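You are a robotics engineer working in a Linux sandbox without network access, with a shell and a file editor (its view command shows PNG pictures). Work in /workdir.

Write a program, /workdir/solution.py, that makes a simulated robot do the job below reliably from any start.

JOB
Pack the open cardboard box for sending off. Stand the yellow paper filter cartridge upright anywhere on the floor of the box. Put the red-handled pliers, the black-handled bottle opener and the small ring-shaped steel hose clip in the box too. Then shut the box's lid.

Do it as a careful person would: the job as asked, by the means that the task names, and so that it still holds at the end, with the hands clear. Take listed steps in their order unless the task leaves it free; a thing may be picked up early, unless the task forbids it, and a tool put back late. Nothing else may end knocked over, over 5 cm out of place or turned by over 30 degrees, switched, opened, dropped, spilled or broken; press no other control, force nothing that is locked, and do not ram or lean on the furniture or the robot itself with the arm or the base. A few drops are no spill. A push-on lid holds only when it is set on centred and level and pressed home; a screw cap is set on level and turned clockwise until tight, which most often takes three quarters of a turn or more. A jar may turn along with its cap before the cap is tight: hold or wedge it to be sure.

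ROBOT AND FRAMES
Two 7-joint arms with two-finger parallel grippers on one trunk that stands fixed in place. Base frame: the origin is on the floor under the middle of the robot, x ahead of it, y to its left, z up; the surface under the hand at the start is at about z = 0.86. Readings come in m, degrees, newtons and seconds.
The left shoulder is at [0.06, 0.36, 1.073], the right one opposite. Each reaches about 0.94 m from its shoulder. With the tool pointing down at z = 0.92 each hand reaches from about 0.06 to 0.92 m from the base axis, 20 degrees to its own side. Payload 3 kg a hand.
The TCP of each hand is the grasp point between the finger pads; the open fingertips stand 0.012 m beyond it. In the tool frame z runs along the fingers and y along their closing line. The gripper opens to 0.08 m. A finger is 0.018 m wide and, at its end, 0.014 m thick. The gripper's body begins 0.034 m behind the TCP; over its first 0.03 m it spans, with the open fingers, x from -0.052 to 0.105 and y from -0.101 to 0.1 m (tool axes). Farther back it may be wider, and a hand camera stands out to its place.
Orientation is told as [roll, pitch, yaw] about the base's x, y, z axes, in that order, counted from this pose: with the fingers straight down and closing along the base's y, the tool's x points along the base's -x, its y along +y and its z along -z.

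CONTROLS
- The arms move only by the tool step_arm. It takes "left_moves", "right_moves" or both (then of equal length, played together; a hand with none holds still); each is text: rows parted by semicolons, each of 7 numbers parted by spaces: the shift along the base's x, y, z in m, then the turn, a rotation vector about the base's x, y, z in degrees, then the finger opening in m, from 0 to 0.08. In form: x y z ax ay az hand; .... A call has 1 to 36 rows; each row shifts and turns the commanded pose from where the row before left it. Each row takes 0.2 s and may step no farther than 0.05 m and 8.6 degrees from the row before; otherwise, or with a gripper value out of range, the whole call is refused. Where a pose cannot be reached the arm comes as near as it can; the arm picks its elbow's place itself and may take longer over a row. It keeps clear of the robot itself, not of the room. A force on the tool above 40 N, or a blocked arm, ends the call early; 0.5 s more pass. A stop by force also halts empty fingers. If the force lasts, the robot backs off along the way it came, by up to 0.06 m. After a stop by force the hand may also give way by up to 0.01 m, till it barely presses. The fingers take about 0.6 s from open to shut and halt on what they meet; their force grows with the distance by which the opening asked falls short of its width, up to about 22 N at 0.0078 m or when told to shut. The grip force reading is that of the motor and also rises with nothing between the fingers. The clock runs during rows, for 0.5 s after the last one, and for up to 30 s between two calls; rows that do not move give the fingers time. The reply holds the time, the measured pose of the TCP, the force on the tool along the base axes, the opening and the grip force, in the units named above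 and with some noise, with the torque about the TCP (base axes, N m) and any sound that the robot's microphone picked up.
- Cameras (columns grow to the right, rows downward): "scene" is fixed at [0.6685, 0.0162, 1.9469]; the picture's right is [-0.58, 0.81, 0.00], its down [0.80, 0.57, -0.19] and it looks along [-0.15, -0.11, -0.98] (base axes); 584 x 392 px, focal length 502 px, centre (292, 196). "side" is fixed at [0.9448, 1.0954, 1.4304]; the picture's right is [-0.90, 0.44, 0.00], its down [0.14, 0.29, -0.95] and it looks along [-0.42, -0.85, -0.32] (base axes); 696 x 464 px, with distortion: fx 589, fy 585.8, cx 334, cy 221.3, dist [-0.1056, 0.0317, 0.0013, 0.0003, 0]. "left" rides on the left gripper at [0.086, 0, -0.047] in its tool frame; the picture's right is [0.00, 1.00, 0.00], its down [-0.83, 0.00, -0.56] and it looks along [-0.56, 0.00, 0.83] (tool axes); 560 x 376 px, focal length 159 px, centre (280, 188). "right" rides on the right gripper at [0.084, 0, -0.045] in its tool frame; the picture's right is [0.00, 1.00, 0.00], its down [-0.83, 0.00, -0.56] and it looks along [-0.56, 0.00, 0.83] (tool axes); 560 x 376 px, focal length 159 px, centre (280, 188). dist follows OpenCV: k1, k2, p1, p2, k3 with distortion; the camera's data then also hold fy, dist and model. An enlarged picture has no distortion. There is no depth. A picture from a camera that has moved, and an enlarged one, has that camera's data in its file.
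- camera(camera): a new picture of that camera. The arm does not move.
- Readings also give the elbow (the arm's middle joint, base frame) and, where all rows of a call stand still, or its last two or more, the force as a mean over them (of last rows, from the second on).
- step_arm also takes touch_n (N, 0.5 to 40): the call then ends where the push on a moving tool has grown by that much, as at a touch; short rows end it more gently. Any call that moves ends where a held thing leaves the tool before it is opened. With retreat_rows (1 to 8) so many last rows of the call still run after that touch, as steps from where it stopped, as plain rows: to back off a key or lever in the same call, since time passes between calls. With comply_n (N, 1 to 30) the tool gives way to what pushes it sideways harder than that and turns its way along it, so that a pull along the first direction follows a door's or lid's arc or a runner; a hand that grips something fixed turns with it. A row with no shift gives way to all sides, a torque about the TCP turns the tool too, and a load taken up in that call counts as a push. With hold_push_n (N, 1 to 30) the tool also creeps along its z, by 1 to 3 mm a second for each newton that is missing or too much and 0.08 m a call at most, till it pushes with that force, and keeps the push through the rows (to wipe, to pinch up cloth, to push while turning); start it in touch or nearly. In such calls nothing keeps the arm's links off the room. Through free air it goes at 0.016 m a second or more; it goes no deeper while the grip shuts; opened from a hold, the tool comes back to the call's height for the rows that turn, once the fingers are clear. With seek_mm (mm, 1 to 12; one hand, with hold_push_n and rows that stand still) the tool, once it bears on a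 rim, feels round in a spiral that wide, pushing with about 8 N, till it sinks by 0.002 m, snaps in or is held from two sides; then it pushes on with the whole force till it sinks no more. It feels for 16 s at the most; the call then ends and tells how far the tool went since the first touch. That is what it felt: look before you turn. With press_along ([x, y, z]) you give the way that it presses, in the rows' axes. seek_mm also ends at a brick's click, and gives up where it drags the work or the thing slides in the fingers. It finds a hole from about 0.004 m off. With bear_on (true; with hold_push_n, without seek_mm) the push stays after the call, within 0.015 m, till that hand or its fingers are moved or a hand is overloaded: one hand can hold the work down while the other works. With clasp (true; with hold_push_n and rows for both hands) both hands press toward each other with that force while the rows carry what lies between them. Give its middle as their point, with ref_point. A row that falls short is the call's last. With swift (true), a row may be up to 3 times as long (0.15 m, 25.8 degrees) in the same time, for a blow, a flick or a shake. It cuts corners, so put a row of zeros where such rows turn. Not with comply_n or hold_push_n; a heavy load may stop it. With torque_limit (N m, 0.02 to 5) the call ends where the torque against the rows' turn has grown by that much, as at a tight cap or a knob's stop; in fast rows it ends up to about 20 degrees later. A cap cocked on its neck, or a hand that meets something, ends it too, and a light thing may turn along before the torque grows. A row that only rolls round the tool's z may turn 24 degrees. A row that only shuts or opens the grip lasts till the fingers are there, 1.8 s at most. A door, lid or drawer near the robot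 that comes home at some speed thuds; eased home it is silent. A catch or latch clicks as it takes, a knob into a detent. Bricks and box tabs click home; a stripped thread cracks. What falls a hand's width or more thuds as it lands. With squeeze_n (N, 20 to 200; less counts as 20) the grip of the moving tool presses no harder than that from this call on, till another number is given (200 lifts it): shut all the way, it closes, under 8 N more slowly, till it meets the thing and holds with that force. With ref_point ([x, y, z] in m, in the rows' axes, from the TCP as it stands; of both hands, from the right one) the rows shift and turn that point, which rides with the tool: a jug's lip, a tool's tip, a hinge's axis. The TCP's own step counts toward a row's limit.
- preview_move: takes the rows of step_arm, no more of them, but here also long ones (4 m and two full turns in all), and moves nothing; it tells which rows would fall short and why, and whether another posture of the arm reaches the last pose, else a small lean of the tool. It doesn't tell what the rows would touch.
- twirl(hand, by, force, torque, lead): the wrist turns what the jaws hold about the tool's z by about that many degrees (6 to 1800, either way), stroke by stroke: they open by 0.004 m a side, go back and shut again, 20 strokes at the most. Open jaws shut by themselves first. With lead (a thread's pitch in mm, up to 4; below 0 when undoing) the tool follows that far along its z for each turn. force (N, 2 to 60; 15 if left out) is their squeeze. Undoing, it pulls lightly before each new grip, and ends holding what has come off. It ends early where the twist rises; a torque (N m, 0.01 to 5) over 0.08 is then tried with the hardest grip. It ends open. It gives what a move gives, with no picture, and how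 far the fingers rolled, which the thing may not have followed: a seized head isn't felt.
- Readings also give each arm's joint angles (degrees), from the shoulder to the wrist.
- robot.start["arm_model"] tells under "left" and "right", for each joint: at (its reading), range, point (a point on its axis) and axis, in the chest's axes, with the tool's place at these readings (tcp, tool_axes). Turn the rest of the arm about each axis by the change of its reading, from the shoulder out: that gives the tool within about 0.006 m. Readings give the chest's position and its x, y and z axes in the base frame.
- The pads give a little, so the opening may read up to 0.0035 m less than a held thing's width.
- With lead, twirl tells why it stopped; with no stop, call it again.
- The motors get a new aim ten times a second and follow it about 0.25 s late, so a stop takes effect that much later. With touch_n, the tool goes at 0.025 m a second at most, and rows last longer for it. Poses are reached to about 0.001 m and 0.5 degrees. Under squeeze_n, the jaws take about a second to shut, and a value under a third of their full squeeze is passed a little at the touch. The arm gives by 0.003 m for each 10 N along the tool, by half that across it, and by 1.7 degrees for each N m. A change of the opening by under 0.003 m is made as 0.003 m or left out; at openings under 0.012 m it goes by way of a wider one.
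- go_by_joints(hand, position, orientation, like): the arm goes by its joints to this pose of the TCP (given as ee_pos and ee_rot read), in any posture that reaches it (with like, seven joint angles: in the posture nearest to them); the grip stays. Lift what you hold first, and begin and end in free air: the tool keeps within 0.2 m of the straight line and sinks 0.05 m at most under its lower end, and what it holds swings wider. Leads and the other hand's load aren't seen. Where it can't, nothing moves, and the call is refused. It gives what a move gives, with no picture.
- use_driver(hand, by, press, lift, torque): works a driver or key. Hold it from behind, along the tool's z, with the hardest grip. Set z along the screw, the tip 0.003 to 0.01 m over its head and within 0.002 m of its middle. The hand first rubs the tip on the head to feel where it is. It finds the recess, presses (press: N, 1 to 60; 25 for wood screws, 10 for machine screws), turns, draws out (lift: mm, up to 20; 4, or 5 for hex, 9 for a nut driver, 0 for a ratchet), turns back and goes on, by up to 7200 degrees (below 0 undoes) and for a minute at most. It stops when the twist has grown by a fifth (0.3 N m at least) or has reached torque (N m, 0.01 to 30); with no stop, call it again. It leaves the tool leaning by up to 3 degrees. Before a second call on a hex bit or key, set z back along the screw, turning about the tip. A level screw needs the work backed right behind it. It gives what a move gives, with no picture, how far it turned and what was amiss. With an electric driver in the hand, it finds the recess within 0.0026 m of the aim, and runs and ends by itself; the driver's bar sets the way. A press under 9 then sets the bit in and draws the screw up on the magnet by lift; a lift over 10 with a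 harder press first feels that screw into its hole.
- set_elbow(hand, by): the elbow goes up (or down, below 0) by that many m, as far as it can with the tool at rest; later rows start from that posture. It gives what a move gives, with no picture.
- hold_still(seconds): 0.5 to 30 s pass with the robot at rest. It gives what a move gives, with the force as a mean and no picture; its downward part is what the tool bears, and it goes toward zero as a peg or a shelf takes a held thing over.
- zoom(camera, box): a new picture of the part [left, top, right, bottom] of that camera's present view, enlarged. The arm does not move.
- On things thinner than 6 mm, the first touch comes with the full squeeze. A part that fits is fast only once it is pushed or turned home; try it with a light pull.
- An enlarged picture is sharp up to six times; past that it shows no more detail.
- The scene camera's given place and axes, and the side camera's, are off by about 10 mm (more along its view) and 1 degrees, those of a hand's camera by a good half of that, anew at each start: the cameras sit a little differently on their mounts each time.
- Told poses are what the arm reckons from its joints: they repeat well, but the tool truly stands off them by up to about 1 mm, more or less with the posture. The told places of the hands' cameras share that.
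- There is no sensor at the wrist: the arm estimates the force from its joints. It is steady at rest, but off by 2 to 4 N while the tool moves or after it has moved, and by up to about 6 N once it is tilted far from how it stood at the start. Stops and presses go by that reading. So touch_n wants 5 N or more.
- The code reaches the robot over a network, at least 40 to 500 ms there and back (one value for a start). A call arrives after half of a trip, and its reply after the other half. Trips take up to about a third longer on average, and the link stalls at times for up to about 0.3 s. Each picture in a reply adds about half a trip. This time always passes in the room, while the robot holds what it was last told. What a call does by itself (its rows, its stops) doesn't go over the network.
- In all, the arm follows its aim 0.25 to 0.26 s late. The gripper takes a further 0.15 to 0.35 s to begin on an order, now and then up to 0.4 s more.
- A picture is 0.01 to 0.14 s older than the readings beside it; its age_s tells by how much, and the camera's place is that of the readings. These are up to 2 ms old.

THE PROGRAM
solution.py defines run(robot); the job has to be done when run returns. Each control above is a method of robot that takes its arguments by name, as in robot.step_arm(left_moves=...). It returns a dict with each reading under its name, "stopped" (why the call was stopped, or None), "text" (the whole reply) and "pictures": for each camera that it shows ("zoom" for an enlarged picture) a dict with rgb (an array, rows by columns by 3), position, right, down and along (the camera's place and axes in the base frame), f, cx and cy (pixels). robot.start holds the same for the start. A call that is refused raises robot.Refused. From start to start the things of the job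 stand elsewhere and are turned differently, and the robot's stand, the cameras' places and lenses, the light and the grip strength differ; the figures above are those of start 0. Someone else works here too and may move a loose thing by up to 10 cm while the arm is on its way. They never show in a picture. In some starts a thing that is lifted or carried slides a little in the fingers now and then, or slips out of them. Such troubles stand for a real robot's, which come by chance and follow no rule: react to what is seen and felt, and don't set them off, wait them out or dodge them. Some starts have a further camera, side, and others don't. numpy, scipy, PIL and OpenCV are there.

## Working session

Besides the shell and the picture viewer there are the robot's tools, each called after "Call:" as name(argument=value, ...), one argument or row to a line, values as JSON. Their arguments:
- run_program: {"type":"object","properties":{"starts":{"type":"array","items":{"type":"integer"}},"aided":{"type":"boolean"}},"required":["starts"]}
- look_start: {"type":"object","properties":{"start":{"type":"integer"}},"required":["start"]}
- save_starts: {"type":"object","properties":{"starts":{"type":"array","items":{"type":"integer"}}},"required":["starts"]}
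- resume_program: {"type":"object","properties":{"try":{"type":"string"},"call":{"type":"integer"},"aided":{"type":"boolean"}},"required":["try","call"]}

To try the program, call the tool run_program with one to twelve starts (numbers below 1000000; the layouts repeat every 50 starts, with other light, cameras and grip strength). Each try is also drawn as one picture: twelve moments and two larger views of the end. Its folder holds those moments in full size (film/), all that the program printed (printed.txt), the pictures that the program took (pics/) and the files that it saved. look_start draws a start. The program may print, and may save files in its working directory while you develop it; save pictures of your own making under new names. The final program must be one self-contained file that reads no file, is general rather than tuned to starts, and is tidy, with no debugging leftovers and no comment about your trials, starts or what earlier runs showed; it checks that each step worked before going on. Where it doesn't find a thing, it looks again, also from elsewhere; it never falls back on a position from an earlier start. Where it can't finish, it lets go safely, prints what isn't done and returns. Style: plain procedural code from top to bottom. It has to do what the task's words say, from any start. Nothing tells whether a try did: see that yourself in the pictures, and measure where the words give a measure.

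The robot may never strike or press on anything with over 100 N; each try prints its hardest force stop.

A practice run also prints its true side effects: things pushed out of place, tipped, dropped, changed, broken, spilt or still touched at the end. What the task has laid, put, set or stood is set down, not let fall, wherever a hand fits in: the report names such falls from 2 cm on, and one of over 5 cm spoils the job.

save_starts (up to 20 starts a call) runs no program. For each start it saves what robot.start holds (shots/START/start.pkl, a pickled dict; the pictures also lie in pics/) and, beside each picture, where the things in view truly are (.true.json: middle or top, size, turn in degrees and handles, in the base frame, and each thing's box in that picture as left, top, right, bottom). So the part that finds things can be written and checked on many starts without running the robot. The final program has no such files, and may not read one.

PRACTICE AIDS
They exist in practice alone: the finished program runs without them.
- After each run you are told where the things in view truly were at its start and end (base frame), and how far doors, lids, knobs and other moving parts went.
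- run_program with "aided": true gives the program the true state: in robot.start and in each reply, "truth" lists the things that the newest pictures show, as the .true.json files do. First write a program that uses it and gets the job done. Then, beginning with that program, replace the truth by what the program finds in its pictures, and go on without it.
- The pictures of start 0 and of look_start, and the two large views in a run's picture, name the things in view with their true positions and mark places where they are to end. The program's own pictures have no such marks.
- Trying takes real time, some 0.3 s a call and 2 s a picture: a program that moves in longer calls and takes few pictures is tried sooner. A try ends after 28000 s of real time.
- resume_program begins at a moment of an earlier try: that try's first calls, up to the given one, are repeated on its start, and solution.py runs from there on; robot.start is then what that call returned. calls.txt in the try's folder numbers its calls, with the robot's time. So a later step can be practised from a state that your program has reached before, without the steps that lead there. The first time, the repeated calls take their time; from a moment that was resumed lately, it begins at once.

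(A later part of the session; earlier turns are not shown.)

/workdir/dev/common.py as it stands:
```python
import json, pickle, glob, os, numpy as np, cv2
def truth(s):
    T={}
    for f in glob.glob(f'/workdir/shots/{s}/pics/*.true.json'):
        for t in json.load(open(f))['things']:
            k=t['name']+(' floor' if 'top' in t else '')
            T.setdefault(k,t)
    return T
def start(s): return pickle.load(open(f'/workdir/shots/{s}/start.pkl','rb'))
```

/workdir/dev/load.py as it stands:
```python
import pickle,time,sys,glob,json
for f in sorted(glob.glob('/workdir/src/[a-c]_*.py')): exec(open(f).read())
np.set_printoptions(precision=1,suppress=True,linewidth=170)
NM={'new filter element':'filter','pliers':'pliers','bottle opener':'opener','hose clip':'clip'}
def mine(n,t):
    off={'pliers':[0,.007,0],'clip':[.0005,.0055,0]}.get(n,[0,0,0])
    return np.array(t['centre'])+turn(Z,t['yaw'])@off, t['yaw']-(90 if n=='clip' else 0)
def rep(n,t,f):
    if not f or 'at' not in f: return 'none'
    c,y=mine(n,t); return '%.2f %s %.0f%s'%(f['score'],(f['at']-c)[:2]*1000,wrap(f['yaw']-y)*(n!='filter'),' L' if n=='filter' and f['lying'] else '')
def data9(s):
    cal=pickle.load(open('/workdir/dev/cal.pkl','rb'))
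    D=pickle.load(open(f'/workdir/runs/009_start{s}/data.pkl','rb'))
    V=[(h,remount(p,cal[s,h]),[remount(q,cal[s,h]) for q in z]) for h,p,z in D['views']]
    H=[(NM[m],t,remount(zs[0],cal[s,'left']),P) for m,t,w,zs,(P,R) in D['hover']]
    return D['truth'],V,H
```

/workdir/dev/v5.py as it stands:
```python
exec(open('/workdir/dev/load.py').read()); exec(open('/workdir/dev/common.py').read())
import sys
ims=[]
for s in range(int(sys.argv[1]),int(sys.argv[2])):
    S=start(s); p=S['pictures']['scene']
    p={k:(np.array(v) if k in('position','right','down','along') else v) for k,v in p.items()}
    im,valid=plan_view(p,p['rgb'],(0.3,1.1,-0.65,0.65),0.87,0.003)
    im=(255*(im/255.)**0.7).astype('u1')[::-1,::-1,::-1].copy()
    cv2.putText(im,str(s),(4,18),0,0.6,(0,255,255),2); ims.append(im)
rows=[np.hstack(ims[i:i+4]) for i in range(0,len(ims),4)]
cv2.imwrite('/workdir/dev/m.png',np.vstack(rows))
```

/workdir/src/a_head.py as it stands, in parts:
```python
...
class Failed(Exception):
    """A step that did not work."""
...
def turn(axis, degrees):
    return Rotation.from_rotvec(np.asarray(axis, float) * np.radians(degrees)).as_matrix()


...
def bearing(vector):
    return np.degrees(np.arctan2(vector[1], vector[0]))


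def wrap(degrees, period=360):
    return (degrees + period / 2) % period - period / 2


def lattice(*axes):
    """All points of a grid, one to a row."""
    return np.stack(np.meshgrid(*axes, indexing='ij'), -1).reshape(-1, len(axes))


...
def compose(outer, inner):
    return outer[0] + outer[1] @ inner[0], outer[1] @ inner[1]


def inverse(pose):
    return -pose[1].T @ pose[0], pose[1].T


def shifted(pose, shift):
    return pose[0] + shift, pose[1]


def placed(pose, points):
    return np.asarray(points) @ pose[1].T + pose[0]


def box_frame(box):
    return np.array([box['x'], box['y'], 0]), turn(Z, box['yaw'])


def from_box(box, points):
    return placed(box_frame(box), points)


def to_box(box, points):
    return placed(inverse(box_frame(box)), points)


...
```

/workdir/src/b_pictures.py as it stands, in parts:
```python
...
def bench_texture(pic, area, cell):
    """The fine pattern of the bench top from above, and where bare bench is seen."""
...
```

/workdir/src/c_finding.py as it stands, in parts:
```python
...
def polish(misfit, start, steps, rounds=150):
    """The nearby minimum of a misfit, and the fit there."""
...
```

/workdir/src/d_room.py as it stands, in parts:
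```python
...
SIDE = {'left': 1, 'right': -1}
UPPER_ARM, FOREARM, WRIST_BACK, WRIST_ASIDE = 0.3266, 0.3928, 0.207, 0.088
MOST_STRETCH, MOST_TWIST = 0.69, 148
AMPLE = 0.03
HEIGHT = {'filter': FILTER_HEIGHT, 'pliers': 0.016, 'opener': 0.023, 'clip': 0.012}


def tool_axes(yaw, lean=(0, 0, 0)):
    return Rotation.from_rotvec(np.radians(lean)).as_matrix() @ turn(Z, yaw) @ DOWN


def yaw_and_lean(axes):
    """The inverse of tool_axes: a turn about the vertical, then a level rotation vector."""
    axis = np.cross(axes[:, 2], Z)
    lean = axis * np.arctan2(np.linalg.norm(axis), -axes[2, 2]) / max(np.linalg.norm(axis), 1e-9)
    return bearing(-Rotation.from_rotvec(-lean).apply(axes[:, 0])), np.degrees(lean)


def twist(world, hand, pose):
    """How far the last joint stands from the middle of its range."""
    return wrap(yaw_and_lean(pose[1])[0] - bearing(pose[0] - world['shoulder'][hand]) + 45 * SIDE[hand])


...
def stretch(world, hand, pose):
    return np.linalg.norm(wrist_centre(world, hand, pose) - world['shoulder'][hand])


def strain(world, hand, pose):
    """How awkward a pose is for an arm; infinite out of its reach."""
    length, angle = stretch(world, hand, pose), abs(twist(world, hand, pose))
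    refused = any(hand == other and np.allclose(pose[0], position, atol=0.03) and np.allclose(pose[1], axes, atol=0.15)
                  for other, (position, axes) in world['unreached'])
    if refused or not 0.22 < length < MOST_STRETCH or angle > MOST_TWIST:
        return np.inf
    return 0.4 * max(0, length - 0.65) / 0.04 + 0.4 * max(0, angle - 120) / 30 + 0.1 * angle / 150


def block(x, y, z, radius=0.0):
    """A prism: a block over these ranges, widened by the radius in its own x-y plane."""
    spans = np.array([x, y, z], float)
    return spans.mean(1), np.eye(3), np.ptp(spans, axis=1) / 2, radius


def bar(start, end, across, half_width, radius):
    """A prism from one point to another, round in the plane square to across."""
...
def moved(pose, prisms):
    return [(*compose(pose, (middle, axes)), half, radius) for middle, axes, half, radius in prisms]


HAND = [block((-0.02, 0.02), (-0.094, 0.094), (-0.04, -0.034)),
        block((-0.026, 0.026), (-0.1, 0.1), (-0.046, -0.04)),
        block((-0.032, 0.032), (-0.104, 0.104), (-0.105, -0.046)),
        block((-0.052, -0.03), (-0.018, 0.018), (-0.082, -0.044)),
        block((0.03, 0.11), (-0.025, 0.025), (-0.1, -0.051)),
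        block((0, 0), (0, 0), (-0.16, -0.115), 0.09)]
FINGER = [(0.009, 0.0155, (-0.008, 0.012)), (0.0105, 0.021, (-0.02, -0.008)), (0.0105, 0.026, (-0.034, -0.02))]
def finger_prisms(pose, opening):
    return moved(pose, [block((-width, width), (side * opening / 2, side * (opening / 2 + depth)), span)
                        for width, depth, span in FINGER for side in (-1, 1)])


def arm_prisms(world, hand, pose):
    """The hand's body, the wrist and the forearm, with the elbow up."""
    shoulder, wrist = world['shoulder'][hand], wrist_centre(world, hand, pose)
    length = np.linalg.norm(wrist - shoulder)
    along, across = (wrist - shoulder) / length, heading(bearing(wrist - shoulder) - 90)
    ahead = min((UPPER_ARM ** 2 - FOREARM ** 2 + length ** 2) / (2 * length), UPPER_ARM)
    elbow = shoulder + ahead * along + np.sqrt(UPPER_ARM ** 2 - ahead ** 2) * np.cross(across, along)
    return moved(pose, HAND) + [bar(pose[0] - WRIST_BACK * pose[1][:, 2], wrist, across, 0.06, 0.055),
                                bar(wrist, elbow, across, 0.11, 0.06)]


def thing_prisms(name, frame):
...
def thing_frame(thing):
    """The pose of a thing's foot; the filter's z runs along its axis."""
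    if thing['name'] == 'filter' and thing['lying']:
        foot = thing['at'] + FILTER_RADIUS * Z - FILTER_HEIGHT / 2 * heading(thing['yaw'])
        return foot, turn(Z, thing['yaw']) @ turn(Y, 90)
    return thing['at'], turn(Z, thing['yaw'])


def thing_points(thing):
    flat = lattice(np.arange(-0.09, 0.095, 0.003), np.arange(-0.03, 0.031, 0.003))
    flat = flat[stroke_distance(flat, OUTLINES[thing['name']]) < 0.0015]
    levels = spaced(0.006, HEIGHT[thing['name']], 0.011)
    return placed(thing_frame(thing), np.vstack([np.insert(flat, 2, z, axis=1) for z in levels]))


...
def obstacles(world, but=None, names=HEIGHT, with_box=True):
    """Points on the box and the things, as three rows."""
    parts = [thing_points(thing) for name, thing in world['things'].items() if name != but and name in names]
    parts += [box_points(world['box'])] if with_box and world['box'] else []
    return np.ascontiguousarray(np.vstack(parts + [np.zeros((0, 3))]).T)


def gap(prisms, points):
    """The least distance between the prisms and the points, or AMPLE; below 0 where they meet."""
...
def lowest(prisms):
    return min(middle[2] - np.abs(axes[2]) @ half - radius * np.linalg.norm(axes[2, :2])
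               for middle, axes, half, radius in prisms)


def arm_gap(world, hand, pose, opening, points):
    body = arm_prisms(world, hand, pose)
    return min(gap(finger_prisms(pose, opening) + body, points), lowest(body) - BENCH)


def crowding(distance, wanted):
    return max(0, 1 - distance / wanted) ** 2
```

```bash
cd /workdir && python3 - <<'EOF'
d=open('src/d_room.py').read()
d=d.replace('''AMPLE = 0.03
''','''AMPLE = 0.03
BARRED = 100.0
''')
d=d.replace('''    """How awkward a pose is for an arm; infinite out of its reach."""''','''    """How awkward a pose is for an arm; BARRED out of its reach."""''')
d=d.replace('''    if refused or not 0.22 < length < MOST_STRETCH or angle > MOST_TWIST:
        return np.inf
''','''    if refused or not 0.22 < length < MOST_STRETCH or angle > MOST_TWIST or pose[1][2, 2] > -0.55:
        return BARRED
''')
d=d.replace('''def arm_prisms(world, hand, pose):
    """The hand's body, the wrist and the forearm, with the elbow up."""''','''def link_prisms(world, hand, pose):
    """The wrist and the forearm, with the elbow up."""''')
d=d.replace('''    return moved(pose, HAND) + [bar(pose[0] - WRIST_BACK * pose[1][:, 2], wrist, across, 0.06, 0.055),
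                                bar(wrist, elbow, across, 0.11, 0.06)]''','''    return [bar(pose[0] - WRIST_BACK * pose[1][:, 2], wrist, across, 0.06, 0.055), bar(wrist, elbow, across, 0.11, 0.06)]''')
d=d.replace('''    body = arm_prisms(world, hand, pose)
''','''    body = moved(pose, HAND) + link_prisms(world, hand, pose)
''')
d=d.replace('''    return max(0, 1 - distance / wanted) ** 2
''','''    """The cost of a gap that is less than wanted."""
    return max(0, 1 - distance / wanted) ** 2 + BARRED * (distance < 0.001)
''')
open('src/d_room.py','w').write(d)
EOF
cat > src/e_plans.py <<'EOF'

# ---------------------------------------------------------------- choosing grips and places

HOVER = 0.07
PLAY = 0.006


def make_grip(x, z, width, cost, flip=0, pitch=0):
    """A way to hold a thing: the tool's pose in the thing's frame, and the width between the pads."""
    deeper = max(0, 0.012 * (np.cos(np.radians(pitch)) - 1) + 0.009 * abs(np.sin(np.radians(pitch))))
    return {'pose': (np.array([x, 0, z + deeper]), tool_axes(flip) @ turn(Y, pitch)), 'width': width,
            'cost': cost + min(abs(pitch), 45) / 80, 'packs': cost == 0}


def bar_grips(z, spots):
    return [make_grip(x, z, width, cost + 0.2 * (pitch != 0), flip, pitch)
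            for x, width, cost in spots for flip in (0, 180) for pitch in (0, 25, -25, 42, -42)]


GRIPS = {'filter': [make_grip(0, 0.044, 0.044, 0, 0, pitch) for pitch in (0, 25, -25)]
                   + [make_grip(0, 0.036, 0.044, 0.2, 0, pitch) for pitch in (38, -38)]
                   + [make_grip(0, 0.025, 0.044, 2, 0, pitch) for pitch in (90, -90)],
         'pliers': bar_grips(0.016, [(0.05, 0.024, 0), (0.005, 0.047, 0.3), (-0.045, 0.056, 1)]),
         'opener': bar_grips(0.017, [(-0.013, 0.021, 0), (-0.05, 0.023, 0.6), (0.05, 0.04, 1)]),
         'clip': [make_grip(0, 0.015, 0.043, 0.2 * (abs(pitch) > 25), 0, pitch) for pitch in (0, 25, -25, 42, -42)]}

# Where each thing goes (x, y, yaw in the box's frame; or the mirror image), and how far it may stray.
SLOTS = {'filter': (0.061, 0.037, None, 0.008), 'pliers': (0.027, -0.001, -28, 0.015),
         'opener': (-0.041, -0.019, 155, 0.03), 'clip': (-0.005, 0.012, None, 0.06)}


def like_frames(thing):
    """The frames in which a thing may be taken alike."""
    frame = thing_frame(thing)
    spins = {'filter': range(0, 360, 180 if thing['lying'] else 15), 'clip': (0, 25, -25, 180, 155, -155)}
    frames = [compose(frame, (np.zeros(3), turn(Z, spin))) for spin in spins.get(thing['name'], [0])]
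    if thing['name'] == 'filter' and thing['lying']:
        frames += [compose(other, (FILTER_HEIGHT * Z, turn(Y, 180))) for other in frames]
    return frames


def backed(pose, distance):
    return shifted(pose, -distance * pose[1][:, 2])


def cheapest(options, extra):
    """Of (cost, option) pairs, the one that is cheapest with an extra cost, which is worked out only as needed."""
    best = (BARRED, None)
    for cost, option in sorted(options, key=lambda pair: pair[0]):
        if cost >= best[0]:
            break
        best = min(best, (cost + extra(option), option), key=lambda pair: pair[0])
    return best


def best_pick(world, hand, thing, grip, points):
    """The cost and the (pose, opening) of taking a thing by a grip."""
    def extra(option):
        pose, opening = option
        way = [pose, backed(pose, HOVER / 2)] + [shifted(backed(pose, HOVER), rise * Z) for rise in (0, 0.04, 0.08, 0.13)]
        gaps = []
        for step in way:
            gaps.append(arm_gap(world, hand, step, opening, points))
            if gaps[-1] < 0.003:
                return BARRED
        return 3 * crowding(min(gaps), 0.015)

    poses = [compose(frame, grip['pose']) for frame in like_frames(thing)]
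    return cheapest([(max(strain(world, hand, pose), strain(world, hand, backed(pose, HOVER))) + grip['cost'] + cost,
                      (pose, min(grip['width'] + play, 0.08)))
                     for pose in poses for play, cost in ((0.034, 0), (0.016, 0.4))], extra)


def best_packing(world, hand, name, grip, spots=None):
    """The cost, the tool's pose and the spot (x, y, yaw, lift) for putting a held thing in the box."""
    box = world['box']
    everything = obstacles(world, name)
    tall = obstacles(world, name, ['filter'])
    flat = obstacles(world, name, ['pliers', 'opener', 'clip'], False)
    slot_x, slot_y, slot_yaw, stray = SLOTS[name]
    sides = (1, -1) if name == 'filter' else [np.sign(to_box(box, world['things']['filter']['at'])[0])]

    def frames(spot):
        lying = compose(box_frame(box), (np.array([spot[0], spot[1], FLOOR]), turn(Z, spot[2])))
        return lying, compose(shifted(lying, spot[3] * (name != 'filter') * Z), grip['pose'])

    def effort(spot):
        pose = frames(spot)[1]
        off_slot = min(np.hypot(spot[0] - side * slot_x, spot[1] - slot_y) for side in sides)
        return (max(strain(world, hand, pose), strain(world, hand, shifted(pose, HOVER * Z))) + (off_slot / stray) ** 2
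                + (name != 'filter') * (10 * abs(spot[3]) + (max(0, spot[3] - 0.0155) / 0.003) ** 2))

    def tightness(spot):
        lying, pose = frames(spot)
        outline = thing_prisms(name, lying)
        return (1.5 * crowding(gap(finger_prisms(pose, grip['width'] + PLAY), everything), 0.008)
                + crowding(gap(moved(pose, HAND), everything), 0.006)
                + 2 * crowding(gap(link_prisms(world, hand, pose), tall), 0.015)
                + 2 * crowding(gap(outline, tall), 0.011) + 0.3 * np.clip(1 - gap(outline, flat) / 0.005, 0, 2))

    if spots is None:
        spots = [(side * slot_x, slot_y - nearer, yaw, 0.016) for side in sides for nearer in (0, 0.008)
                 for yaw in (range(0, 360, 15) if slot_yaw is None else [90 + side * (slot_yaw - 90)])]
    options = [(effort(spot), spot) for spot in spots]
    cost, spot = cheapest(options, tightness)
    if spot is None:
        cost, spot = min(options)
        if cost >= BARRED:
            return BARRED, None, None
    spot, fit = polish(lambda trial: effort(trial) + tightness(trial), spot, [0.003, 0.003, 3, -0.002], 110)
    return -fit, frames(spot)[1], tuple(spot)


def box_hand(world):
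    return min(SIDE, key=lambda hand: np.linalg.norm(world['shoulder'][hand] - box_frame(world['box'])[0]))


def best_set_down(world, hand, name, grip):
    """The cost and the tool's pose for setting a held thing on free bench, from where it can be packed."""
    points = obstacles(world, name)
    lying = name == 'filter' and grip['pose'][1][2, 2] > -0.5
    onward = [other for other in GRIPS[name] if other['cost'] == 0]
    outline = thing_points({'name': name, 'at': np.zeros(3), 'yaw': 0, 'lying': False})[::7] * [1, 1, 0]
    packer = box_hand(world)
    options = []
    for x, y, yaw in lattice(np.arange(0.51, 0.7, 0.03), np.arange(-0.18, 0.25, 0.03), range(0, 360, 30)):
        at = np.array([x, y, BENCH])
        room = bench_room(world, placed((at, turn(Z, yaw)), outline)).min()
        if room < 0.008:
            continue
        frame = thing_frame({'name': name, 'at': at, 'yaw': yaw, 'lying': lying})
        pose = compose(frame, grip['pose'])
        later = [compose((at, turn(Z, yaw)), other['pose']) for other in onward]
        cost = strain(world, hand, shifted(pose, HOVER * Z)) + strain(world, hand, pose) + 2 * crowding(room, 0.045)
        options.append((cost + min(max(strain(world, packer, shifted(other, HOVER * Z)) for other in later), 10),
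                        (pose, later)))

    def extra(option):
        pose, later = option
        mine = min(arm_gap(world, hand, shifted(pose, rise * Z), grip['width'] + 0.02, points) for rise in (0, 0.05, 0.1))
        theirs = min(arm_gap(world, packer, other, 0.07, points) for other in later)
        return 2 * crowding(mine, 0.02) + min(2 * crowding(theirs, 0.02), 10)

    cost, option = cheapest(options, extra)
    return cost, option and option[0]


def bench_room(world, points):
    """How far the points are from anything but bare bench."""
    cells = np.round((points[:, :2] - SHARED_AREA[::2]) / ROOM_CELL).astype(int)
    return world['room'][tuple(np.clip(cells, 0, np.array(world['room'].shape) - 1).T)]


def plan_move(world, thing, detour):
    """The hand, grip and pose to take a thing by, and whether it goes straight to the box.

    The detour is the cost of setting it down on the way.
    """
    name = thing['name']
    points = obstacles(world, name)
    direct, indirect, least_packing = [], [], BARRED
    for hand, grip in itertools.product(SIDE, GRIPS[name]):
        packing = best_packing(world, hand, name, grip)[0] if grip['packs'] else BARRED
        least_packing = min(least_packing, packing)
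        cost, pick = best_pick(world, hand, thing, grip, points)
        if pick:
            plan = {'name': name, 'hand': hand, 'grip': grip, 'pose': pick[0], 'opening': pick[1]}
            direct.append((cost + packing, dict(plan, direct=True)))
            indirect.append((cost + detour, dict(plan, direct=False)))
    cost, plan = min(direct + [(cost + least_packing, plan) for cost, plan in indirect],
                     key=lambda pair: pair[0], default=(BARRED, None))
    if cost >= BARRED:
        raise Failed(f'no hand has room to move the {name}')
    return dict(plan, cost=cost)
EOF
cat >> src/c_finding.py <<'EOF'


# ---------------------------------------------------------------- finding free bench

SHARED_AREA, ROOM_CELL = (0.38, 0.8, -0.3, 0.36), 0.0015


def room_map(pics):
    """For each cell of the area that both arms reach, how far it is from anything but bare bench."""
    bare = np.any([bench_texture(pic, SHARED_AREA, ROOM_CELL)[1] for pic in pics], 0)
    bare[[0, -1]] = bare[:, [0, -1]] = False
    return cv2.distanceTransform(bare.astype(np.uint8), cv2.DIST_L2, 5) * ROOM_CELL
EOF
cat > dev/t_plan.py <<'EOF'
import glob,time,sys
for f in sorted(glob.glob('/workdir/src/[a-e]_*.py')): exec(open(f).read())
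exec(open('/workdir/dev/common.py').read())
np.set_printoptions(precision=3,suppress=True,linewidth=170)
NM={'new filter element':'filter','pliers':'pliers','bottle opener':'opener','hose clip':'clip'}
def mine(n,t):
    off={'pliers':[0,.007,0],'clip':[.0005,.0055,0]}.get(n,[0,0,0])
    c=np.array(t['centre'])+turn(Z,t['yaw'])@off; c[2]=BENCH
    return dict(name=n,at=c,yaw=t['yaw']-(90 if n=='clip' else 0),lying=n!='filter')
def make(s):
    T=truth(s); f=T['cardboard box floor']
    return dict(box=dict(x=f['top'][0],y=f['top'][1],yaw=f['yaw'],lid=130.1,flap=59),things={n:mine(n,T[N]) for N,n in NM.items()},unreached=[],
      shoulder={'left':np.array([.06,.36,1.073]),'right':np.array([.06,-.36,1.073])})
def room(W):
    sh=(len(np.arange(*SHARED_AREA[:2],ROOM_CELL)),len(np.arange(*SHARED_AREA[2:],ROOM_CELL))); b=np.ones(sh,np.uint8)
    P=obstacles(W).T; c=np.clip(np.round((P[:,:2]-SHARED_AREA[::2])/ROOM_CELL).astype(int),0,np.array(sh)-1); b[tuple(c.T)]=0
    b[:40]=0; b[235:]=0; b[:,[0,-1]]=0
    cv2.fillConvexPoly(b,np.round((from_box(W['box'],[[-.12,-.07,0],[.12,-.07,0],[.12,.07,0],[-.12,.07,0]])[:,:2]-SHARED_AREA[::2])/ROOM_CELL).astype(int)[:,::-1],0)
    W['room']=cv2.distanceTransform(b,cv2.DIST_L2,5)*ROOM_CELL
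if __name__=='__main__':
  for s in map(int,sys.argv[1:]):
    try: W=make(s)
    except KeyError as e: print(s,'missing',e); continue
    t0=time.time(); o=[]
    try:
      for n in HEIGHT:
        for k in range(3):
            p=plan_move(W,W['things'][n],1.2*3**k); pitch=np.linalg.norm(yaw_and_lean(p['pose'][1])[1])
            tag='%s%s%s'%(p['hand'][0],'%.0f'%pitch if pitch>1 else '','' if p['grip']['cost']<.35 else '*')
            if p['direct']:
                c,pose,spot=best_packing(W,p['hand'],n,p['grip']); fr=compose(pose,inverse(p['grip']['pose']))
                W['things'][n]=dict(W['things'][n],at=np.r_[fr[0][:2],FLOOR],yaw=bearing(fr[1][:,0])); o.append('%s %s %.1f+%.1f(%.0f,%.0f,%.0f,%.0f) |'%(n[0].upper(),tag,p['cost']-c,c,spot[0]*1e3,spot[1]*1e3,spot[2],spot[3]*1e3)); break
            room(W); c,pose=best_set_down(W,p['hand'],n,p['grip']); fr=compose(pose,inverse(p['grip']['pose']))
            W['things'][n]=dict(W['things'][n],at=fr[0],yaw=bearing(fr[1][:,0])); o.append('via %s %.1f'%(tag,c))
    except Exception as e: o.append('FAIL %r'%e)
    print(s,' '.join(o),'%.0fs'%(time.time()-t0),flush=True)
EOF
export OMP_NUM_THREADS=1; (python3 dev/t_plan.py $(seq 0 14) > /tmp/l1.txt 2>&1 & python3 dev/t_plan.py $(seq 15 29) > /tmp/l2.txt 2>&1; wait); cat /tmp/l1.txt /tmp/l2.txt
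```

```text
0 F l25 0.3+0.1(-61,36,290,16) | via l 0.2 P r 0.1+1.3(-22,-2,207,16) | O r 0.1+1.1(38,-17,30,16) | C r25 0.4+1.4(6,13,269,16) | 8s
1 F r 0.0+0.2(59,36,90,13) | via l 0.3 P r 0.1+1.6(23,-5,-24,16) | O r 0.4+1.1(-38,-17,150,16) | C r 0.0+1.4(-5,11,82,16) | 6s
2 F r25 0.3+0.0(-61,36,288,15) | P r 0.1+1.3(-22,-2,207,16) | via l 0.2 O r 0.0+1.6(38,-17,30,16) | via l 0.1 C r25 0.4+1.4(5,15,270,16) | 12s
3 F r25 0.3+0.0(61,36,256,15) | P l 0.0+1.8(22,-3,-27,16) | via l 0.1 O r 0.0+1.7(-39,-20,156,16) | C r25 0.4+1.4(-5,11,271,16) | 8s
4 F r 0.0+0.2(59,36,90,13) | via l 0.1 P r 0.1+1.6(23,-5,-24,16) | O l 0.0+1.1(-38,-17,150,16) | C l 0.0+1.4(-5,11,68,16) | 8s
5 F r 0.0+0.2(59,36,90,13) | via l 0.4 P r 0.1+1.6(23,-5,-24,16) | via l 0.2 O r 0.1+1.1(-38,-17,150,16) | via r42* 0.1 C r 0.0+1.4(-5,11,82,16) | 10s
6 F r 0.0+0.2(59,36,90,13) | P r 0.3+1.6(23,-5,-24,16) | via l 0.1 O r 0.1+1.1(-38,-17,150,16) | C r 0.0+1.4(-5,11,82,16) | 5s
7 F r 0.0+0.2(-59,36,90,15) | via l 0.1 P r 0.1+1.6(-22,-3,207,16) | via l 0.2 O r 0.0+1.1(38,-18,30,16) | C r25 0.4+1.5(4,8,291,17) | 8s
8 F r25 0.3+0.0(-61,36,288,15) | via l 0.5 P r 0.1+1.4(-22,-3,207,16) | O l 0.0+1.3(38,-16,33,16) | C l25 0.3+1.7(4,16,272,17) | 9s
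9 via l38* 0.5 F r25 0.3+0.1(-61,36,288,15) | via l 0.1 P r 0.1+1.3(-23,-3,207,16) | via l 0.1 O r 0.0+1.1(41,-18,27,16) | FAIL Failed('no hand has room to move the clip') 8s
10 F l 0.0+0.2(59,36,90,13) | P l 0.0+1.7(25,-4,-25,15) | O l 0.0+1.4(-39,-18,156,16) | C l 0.0+1.5(9,0,88,16) | 7s
11 F r 0.0+0.2(59,36,90,13) | via l 0.2 P r 0.1+1.6(23,-5,-24,16) | O l 0.0+1.1(-38,-17,150,16) | via l25 0.2 C l 0.0+1.4(-5,12,69,16) | 7s
12 F r25 0.3+0.1(-61,36,288,15) | via l 10.5 via l 21.7 via l 10.6 via l* 20.6 via l 11.2 via l 20.8 FAIL Failed('no hand has room to move the clip') 12s
13 F r25 0.4+0.1(-61,36,288,15) | via l 0.4 P r 0.1+1.3(-22,-3,207,16) | via l 0.2 O r 0.0+1.1(38,-18,30,16) | C r 0.0+1.7(13,-23,49,16) | 8s
14 F r 0.0+0.2(59,36,91,13) | via l 0.4 P r 0.0+1.7(25,-4,-25,16) | O r 0.4+1.1(-39,-18,156,16) | C r 0.0+1.5(-17,11,96,16) | 8s
15 F r25 0.3+0.0(-61,36,288,15) | via l 1.0 P r 0.0+1.3(-22,-3,207,16) | O l 0.1+2.0(38,-18,30,16) | C r25 0.3+1.4(4,12,271,16) | 10s
16 F r 0.0+0.2(59,36,90,13) | via l 0.1 P r 0.1+1.6(23,-5,-24,16) | via l 0.1 O r 0.0+1.1(-37,-16,148,16) | C r25 0.4+1.4(2,9,256,16) | 7s
17 F r25 0.3+0.1(-61,36,288,15) | P r 0.2+3.0(-25,-4,209,16) | via l 0.1 O r 0.0+2.4(40,-20,28,16) | via r 0.0 C r25 0.3+1.4(3,11,272,16) | 11s
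18 F l25 0.8+0.4(-61,36,288,15) | P l 0.0+2.4(-22,-2,207,16) | via l 0.9 O r 0.1+1.1(38,-17,30,16) | FAIL Failed('no hand has room to move the clip') 10s
19 F r25 0.3+0.0(-61,36,288,15) | via l 0.3 P r 0.1+1.4(-23,-2,208,16) | via l 0.2 O r 0.0+1.8(39,-19,29,16) | C l25 0.3+1.7(3,16,274,16) | 10s
20 F r 0.0+0.2(59,36,90,13) | via l 0.2 P r 0.0+1.6(23,-5,-24,16) | via l 0.1 O r 0.1+1.1(-38,-17,150,16) | C r 0.0+1.4(-5,11,83,16) | 9s
21 F l 0.0+0.2(59,36,90,13) | P l 0.0+2.2(27,-5,-24,16) | O l 0.3+1.2(-41,-18,149,16) | C l 0.0+1.4(10,4,86,16) | 8s
22 F r25 0.7+0.0(-61,36,288,15) | P r 0.1+1.5(-24,-2,208,16) | via l 0.1 O r 0.0+2.0(40,-19,28,16) | C r25 0.3+1.4(3,11,272,16) | 8s
23 F r25 0.3+0.0(61,36,256,15) | P l 0.0+1.6(24,-4,-25,16) | via l 0.1 O r 0.0+1.5(-39,-19,156,16) | C r25 0.4+1.4(-5,12,270,16) | 9s
24 F r 0.0+0.2(59,36,90,13) | P r 0.2+1.6(23,-5,-24,16) | O l 0.0+1.1(-38,-17,150,16) | C r25 0.3+1.4(-4,10,272,16) | 6s
25 F r25 0.4+0.0(61,36,252,14) | P l 0.0+1.4(24,-4,-25,14) | via l 0.1 O r 0.0+1.1(-39,-18,156,16) | via l 0.1 C r25 0.4+1.4(-4,13,269,16) | 9s
26 F r25 0.3+0.0(61,36,256,15) | P r 0.2+3.0(26,-5,-27,16) | via l 0.1 O r 0.0+2.4(-39,-21,156,16) | C r25 0.6+1.3(-4,12,271,16) | 6s
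27 F r25 0.3+0.1(-61,36,288,15) | P r 0.1+1.3(-23,-3,207,16) | via l 0.1 O r 0.1+1.1(41,-18,27,16) | C r 0.0+1.4(5,11,96,16) | 7s
28 F l 0.0+0.3(59,36,90,14) | P l 0.0+1.7(24,-4,-25,16) | O r 0.0+2.7(-39,-20,156,17) | C r25 0.3+1.3(-6,11,271,16) | 8s
29 F r 0.0+0.2(-59,36,90,15) | via l 0.4 P r 0.1+1.6(-22,-3,207,16) | O r 0.2+1.1(38,-18,30,16) | C r 0.3+1.4(5,11,97,16) | 7s
```

```bash
cd /workdir && cat > dev/t4.py <<'EOF'
__name__='x'
exec(open('/workdir/dev/t_plan.py').read())
for s in range(30):
    W=make(s); b=W['box']; o=[]
    for n,t in W['things'].items():
        q=to_box(b,thing_points(t)); d=np.hypot(np.maximum(abs(q[:,0])-.118,0),np.maximum(np.maximum(-.075-q[:,1],q[:,1]-.16),0)).min()
        if d<.06: o.append('%s %s yaw %.0f d %.0f'%(n,np.round(to_box(b,t['at'])[:2]*1e3),wrap(t['yaw']-b['yaw']),d*1e3))
    if o: print(s,'box %.2f %.2f %.0f'%(b['x'],b['y'],b['yaw']),o)
EOF
python3 dev/t4.py; python3 dev/v5.py 16 28
```

```text
2 box 0.58 -0.18 94 ['clip [ 193. -100.] yaw -90 d 57']
9 box 0.60 -0.28 15 ['filter [151. 146.] yaw 169 d 11', 'clip [ -0. 169.] yaw -112 d 0']
11 box 0.55 -0.18 -77 ['clip [-166.  194.] yaw -51 d 26']
12 box 0.63 -0.07 89 ['opener [199.  -1.] yaw -137 d 23', 'clip [ 56. 149.] yaw -41 d 0']
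16 box 0.59 -0.33 -88 ['clip [-197.   83.] yaw -24 d 46']
18 box 0.59 -0.12 36 ['filter [ 87. 234.] yaw 67 d 51', 'clip [ 97. 144.] yaw -52 d 0']
21 box 0.62 -0.13 159 ['clip [  31. -157.] yaw 89 d 52']
23 box 0.56 -0.26 161 ['filter [  81. -151.] yaw 163 d 53']
24 box 0.57 -0.21 -113 ['clip [-157. -140.] yaw 17 d 44']
```

View /workdir/dev/m.png

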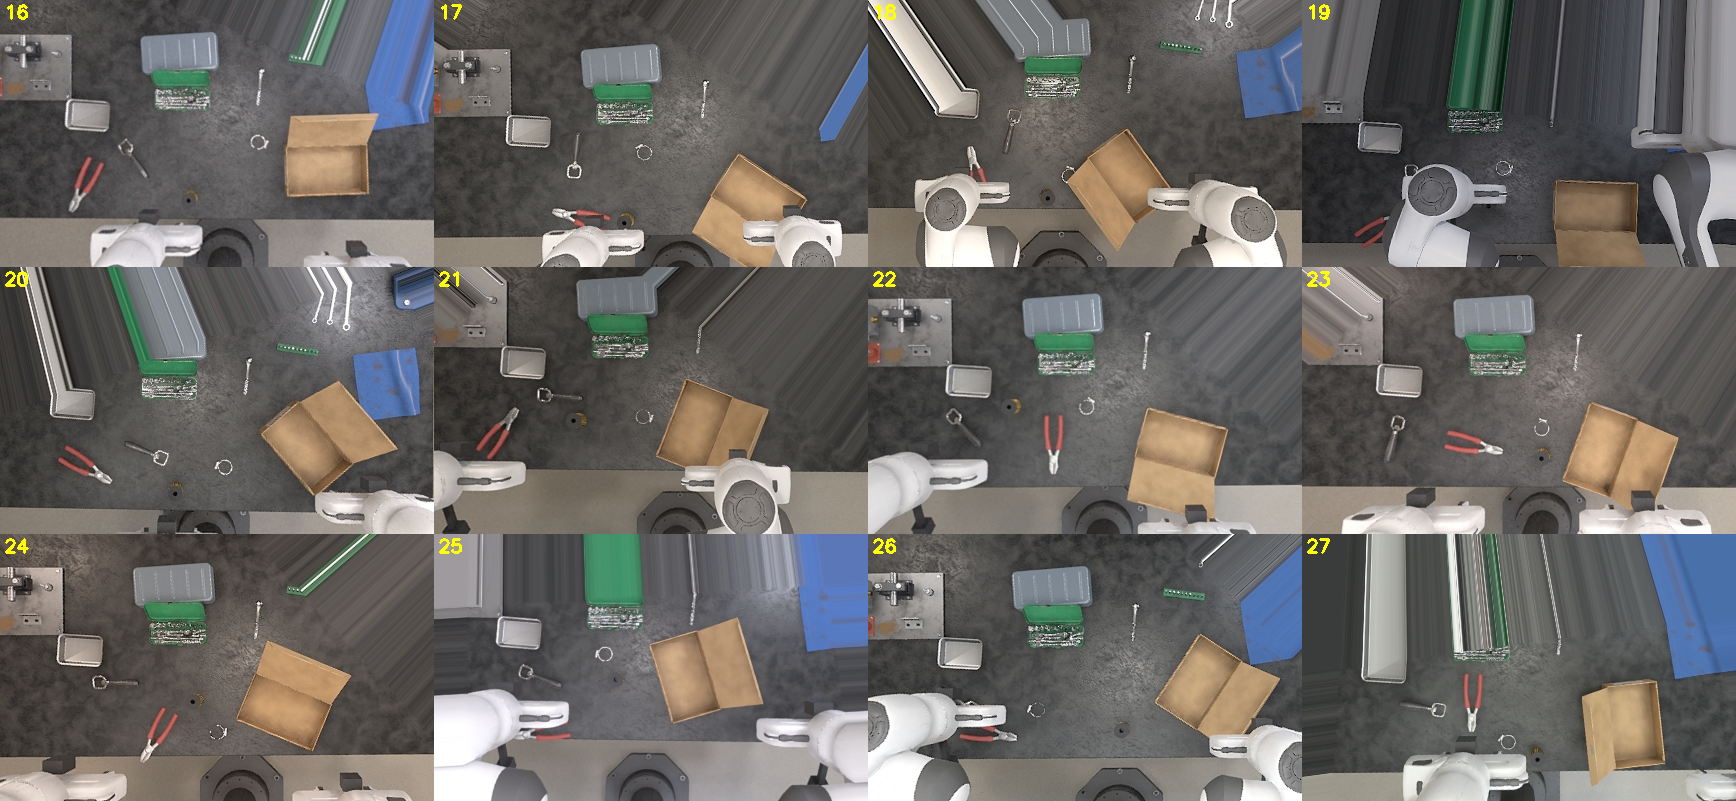

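```bash
cd /workdir && python3 - <<'EOF'
d=open('src/d_room.py').read()
d=d.replace('''        block((0, 0), (0, 0), (-0.16, -0.115), 0.09)]''','''        block((0, 0), (-0.06, 0.06), (-0.16, -0.11), 0.032),
        block((0, 0), (0, 0), (-0.21, -0.1), 0.048)]''')
open('src/d_room.py','w').write(d)
e=open('src/e_plans.py').read()
e=e.replace("for pitch in (0, 25, -25, 42, -42)]\n\n\nGRIPS","for pitch in (0, 28, -28, 42, -42)]\n\n\nGRIPS")
e=e.replace("""make_grip(0, 0.015, 0.043, 0.2 * (abs(pitch) > 25), 0, pitch) for pitch in (0, 25, -25, 42, -42)]}""","""make_grip(0, 0.015, 0.045, 0.2 * (abs(pitch) > 30), 0, pitch) for pitch in (0, 28, -28, 42, -42)]}""")
e=e.replace('''    """The frames in which a thing may be taken alike."""
    frame = thing_frame(thing)
    spins = {'filter': range(0, 360, 180 if thing['lying'] else 15), 'clip': (0, 25, -25, 180, 155, -155)}
    frames = [compose(frame, (np.zeros(3), turn(Z, spin))) for spin in spins.get(thing['name'], [0])]
    if thing['name'] == 'filter' and thing['lying']:
        frames += [compose(other, (FILTER_HEIGHT * Z, turn(Y, 180))) for other in frames]
    return frames
''','''    """The frames in which a thing may be taken alike, each with a cost: the clip's screw is best left free."""
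    name, frame = thing['name'], thing_frame(thing)
    spins = {'filter': range(0, 360, 180 if thing['lying'] else 15), 'clip': range(0, 360, 12)}.get(name, [0])
    frames = [(compose(frame, (np.zeros(3), turn(Z, spin))), 0.8 * (name == 'clip' and abs(wrap(spin, 180)) > 25))
              for spin in spins]
    if name == 'filter' and thing['lying']:
        frames += [(compose(other, (FILTER_HEIGHT * Z, turn(Y, 180))), cost) for other, cost in frames]
    return frames
''')
e=e.replace('''    poses = [compose(frame, grip['pose']) for frame in like_frames(thing)]
    return cheapest([(max(strain(world, hand, pose), strain(world, hand, backed(pose, HOVER))) + grip['cost'] + cost,
                      (pose, min(grip['width'] + play, 0.08)))
                     for pose in poses for play, cost in ((0.034, 0), (0.016, 0.4))], extra)
''','''    options = []
    for frame, cost in like_frames(thing):
        pose = compose(frame, grip['pose'])
        cost += grip['cost'] + max(strain(world, hand, pose), strain(world, hand, backed(pose, HOVER)))
        options += [(cost + narrow, (pose, min(grip['width'] + play, 0.08))) for play, narrow in ((0.034, 0), (0.016, 0.4))]
    return cheapest(options, extra)
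''')
i=e.index('def best_set_down'); j=e.index('def bench_room')
e=e[:i]+'''def best_set_down(world, plan):
    """The cost and the tool's pose for setting a held thing on free bench, from where it can be packed."""
    name, hand, grip = plan['name'], plan['hand'], plan['grip']
    points = obstacles(world, name)
    lying = name == 'filter' and grip['pose'][1][2, 2] > -0.5
    outline = thing_points({'name': name, 'at': np.zeros(3), 'yaw': 0, 'lying': False})[::7]
    options = []
    for x, y, yaw in lattice(np.arange(0.51, 0.7, 0.03), np.arange(-0.18, 0.31, 0.03), range(0, 360, 30)):
        thing = {'name': name, 'at': np.array([x, y, BENCH]), 'yaw': yaw, 'lying': lying}
        upright = (thing['at'], turn(Z, yaw))
        room = bench_room(world, placed(upright, outline)).min()
        pose = compose(thing_frame(thing), grip['pose'])
        if room < 0.008 or strain(world, hand, pose) >= BARRED:
            continue
        cost = strain(world, hand, shifted(pose, HOVER * Z)) + 2 * crowding(room, 0.045)
        for packing, packer, other in plan['packings']:
            later = compose(upright, other['pose'])
            onward = min(packing + 2 * strain(world, packer, backed(later, HOVER)), 10)
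            options.append((cost + onward + other['cost'], (pose, packer, later)))

    def extra(option):
        pose, packer, later = option
        mine = min(arm_gap(world, hand, shifted(pose, rise * Z), grip['width'] + 0.02, points) for rise in (0, 0.05, 0.1))
        return 2 * crowding(mine, 0.02) + min(2 * crowding(arm_gap(world, packer, later, 0.07, points), 0.025), 10)

    cost, option = cheapest(options, extra)
    return cost, option and option[0]


'''+e[j:]
i=e.index("    direct, indirect, least_packing")
e=e[:i]+'''    packings, plans = [], []
    for hand, grip in itertools.product(SIDE, GRIPS[name]):
        packing = best_packing(world, hand, name, grip)[0] if grip['packs'] else BARRED
        packings += [(packing, hand, grip)] * int(packing < BARRED)
        cost, pick = best_pick(world, hand, thing, grip, points)
        if pick:
            plans.append((cost, packing, {'name': name, 'hand': hand, 'grip': grip, 'pose': pick[0], 'opening': pick[1],
                                          'packings': packings}))
    indirect = detour + min([BARRED] + [packing for packing, _, _ in packings])
    cost, packing, plan = min(plans, key=lambda plan: plan[0] + min(plan[1], indirect), default=(BARRED, BARRED, None))
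    if cost + min(packing, indirect) >= BARRED:
        raise Failed(f'no hand has room to move the {name}')
    return dict(plan, direct=packing < indirect, cost=cost + packing)
'''
open('src/e_plans.py','w').write(e)
t=open('dev/t_plan.py').read()
t=t.replace("best_set_down(W,p['hand'],n,p['grip'])","best_set_down(W,p)").replace("1.2*3**k","1.5*3**k").replace("(%.0f,%.0f,%.0f,%.0f) |'%(n[0].upper(),tag,p['cost']-c,c,spot[0]*1e3,spot[1]*1e3,spot[2],spot[3]*1e3)","|'%(n[0].upper(),tag,p['cost']-c,c)")
open('dev/t_plan.py','w').write(t)
c=open('src/c_finding.py').read()
c=c.replace("(0.38, 0.8, -0.3, 0.36), 0.0015","(0.38, 0.8, -0.3, 0.42), 0.0015")
open('src/c_finding.py','w').write(c)
EOF
export OMP_NUM_THREADS=1; (python3 dev/t_plan.py 5 9 11 12 > /tmp/l1.txt 2>&1 & python3 dev/t_plan.py 17 18 26 28 > /tmp/l2.txt 2>&1; wait); cat /tmp/l1.txt /tmp/l2.txt
```

```text
5 F r 0.0+0.2| via l 1.6 P r 0.0+1.6| via l 1.2 O r 0.0+1.1| C r28* 1.2+1.4| 8s
9 via l25 0.6 F r25 0.3+0.1| via l 1.5 P r 0.1+1.3| via l 1.1 O r 0.0+1.1| via l28* 1.9 C r 0.0+1.4| 16s
11 F r 0.0+0.2| via l 1.7 P r 0.0+1.6| O l 0.0+1.1| C l28* 0.7+1.4| 7s
12 F r25 0.3+0.1| via l 6.0 via l 13.6 via l 5.9 via l* 13.4 via l 14.1 via l 13.4 FAIL Failed('no hand has room to move the clip') 14s
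17 F r25 0.3+0.1| P r 0.2+3.0| via l 2.4 O r 0.0+2.4| C r28* 1.2+1.4| 8s
18 F l25 0.5+0.4| P l 0.0+2.4| via l 1.7 O r 0.1+1.1| FAIL Failed('no hand has room to move the clip') 11s
26 F r25 0.3+0.0| P r 0.2+3.0| via l 2.4 O r 0.0+2.4| C r28* 0.7+1.3| 7s
28 F l 0.0+0.3| P l 0.0+1.7| O r 0.0+2.7| C r28* 0.4+1.3| 8s
```

```bash
cd /workdir && cat > dev/t5.py <<'EOF'
__name__='x'
exec(open('/workdir/dev/t_plan.py').read())
for s in (12,18):
    W=make(s); t=W['things']['clip']; P=obstacles(W,'clip',[])
    rows=[]
    for h in SIDE:
      for pitch in (-50,-42,-36,-28,28,33,42,50):
        g=make_grip(0,.015,.045,0,0,pitch); best=None
        for fr,c in like_frames(t):
            pose=compose(fr,g['pose'])
            if strain(W,h,pose)>=BARRED: continue
            gs=[gap([p],P) for p in moved(pose,HAND)+link_prisms(W,h,pose)]+[lowest(moved(pose,HAND))-BENCH]
            way=min(arm_gap(W,h,shifted(backed(pose,HOVER),r*Z),.07,P) for r in (0,.04,.08,.13))
            if best is None or min(gs)>best[0]: best=(min(gs),np.round(np.array(gs)*1e3),round(way*1e3),round(wrap(yaw_and_lean(pose[1])[0]-W['box']['yaw'])))
        if best and best[0]>-.012: print(s,h,pitch,best[1:])
W=make(12); W['things']['filter']['at']=from_box(W['box'],[-.061,.036,FLOOR])
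for h in SIDE:
    for g in GRIPS['pliers']:
        if g['packs']:
            c,pose,spot=best_packing(W,h,'pliers',g); print(h,c,spot, pose and (stretch(W,h,shifted(pose,.07*Z)),twist(W,h,pose)))
print(W['box'])
EOF
python3 dev/t5.py
```

```text
12 left -36 (array([14.,  8.,  3., 18., 30., 10.,  8., 21., 30., -5.]), -6, -137)
12 left -28 (array([30., 30., 30., 19., 30., 27., 12.,  9., 30., 11.]), 1, -89)
12 left 50 (array([ 30.,  30.,  30.,  30., -10.,  30.,  30.,  30.,  30.,   6.]), 12, 91)
12 right -36 (array([14.,  8.,  3., 18., 30., 10.,  8., 13.,  5., -5.]), -6, -137)
12 right -28 (array([30., 30., 30., 19., 30., 27., 12.,  9., 11., 11.]), 1, -89)
12 right 50 (array([ 30.,  30.,  30.,  30., -10.,  30.,  30.,  30.,  30.,   6.]), 12, 91)
18 left -36 (array([26., 22., 18., 12., 30., 30., 16., 30., 10., -5.]), 3, -148)
18 left -28 (array([30., 30., 28., 16., 30., 22.,  8.,  9., 30., 11.]), -2, -88)
left 100.0 None None
left 100.0 None None
right 2.8293148407242743 (np.float64(-0.022320000154227623), np.float64(-0.0037552967435210785), np.float64(206.78175681463208), np.float64(0.016297513283431986)) (np.float64(0.555335950528838), np.float64(-130.04295120804))
right 2.6411888122412277 (np.float64(-0.022324033383403472), np.float64(-0.0037274542690391528), np.float64(206.78721887204364), np.float64(0.016272076816041894)) (np.float64(0.5553092077789916), np.float64(49.96187708286931))
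{'x': 0.628, 'y': -0.067, 'yaw': 89.0, 'lid': 130.1, 'flap': 59}
```

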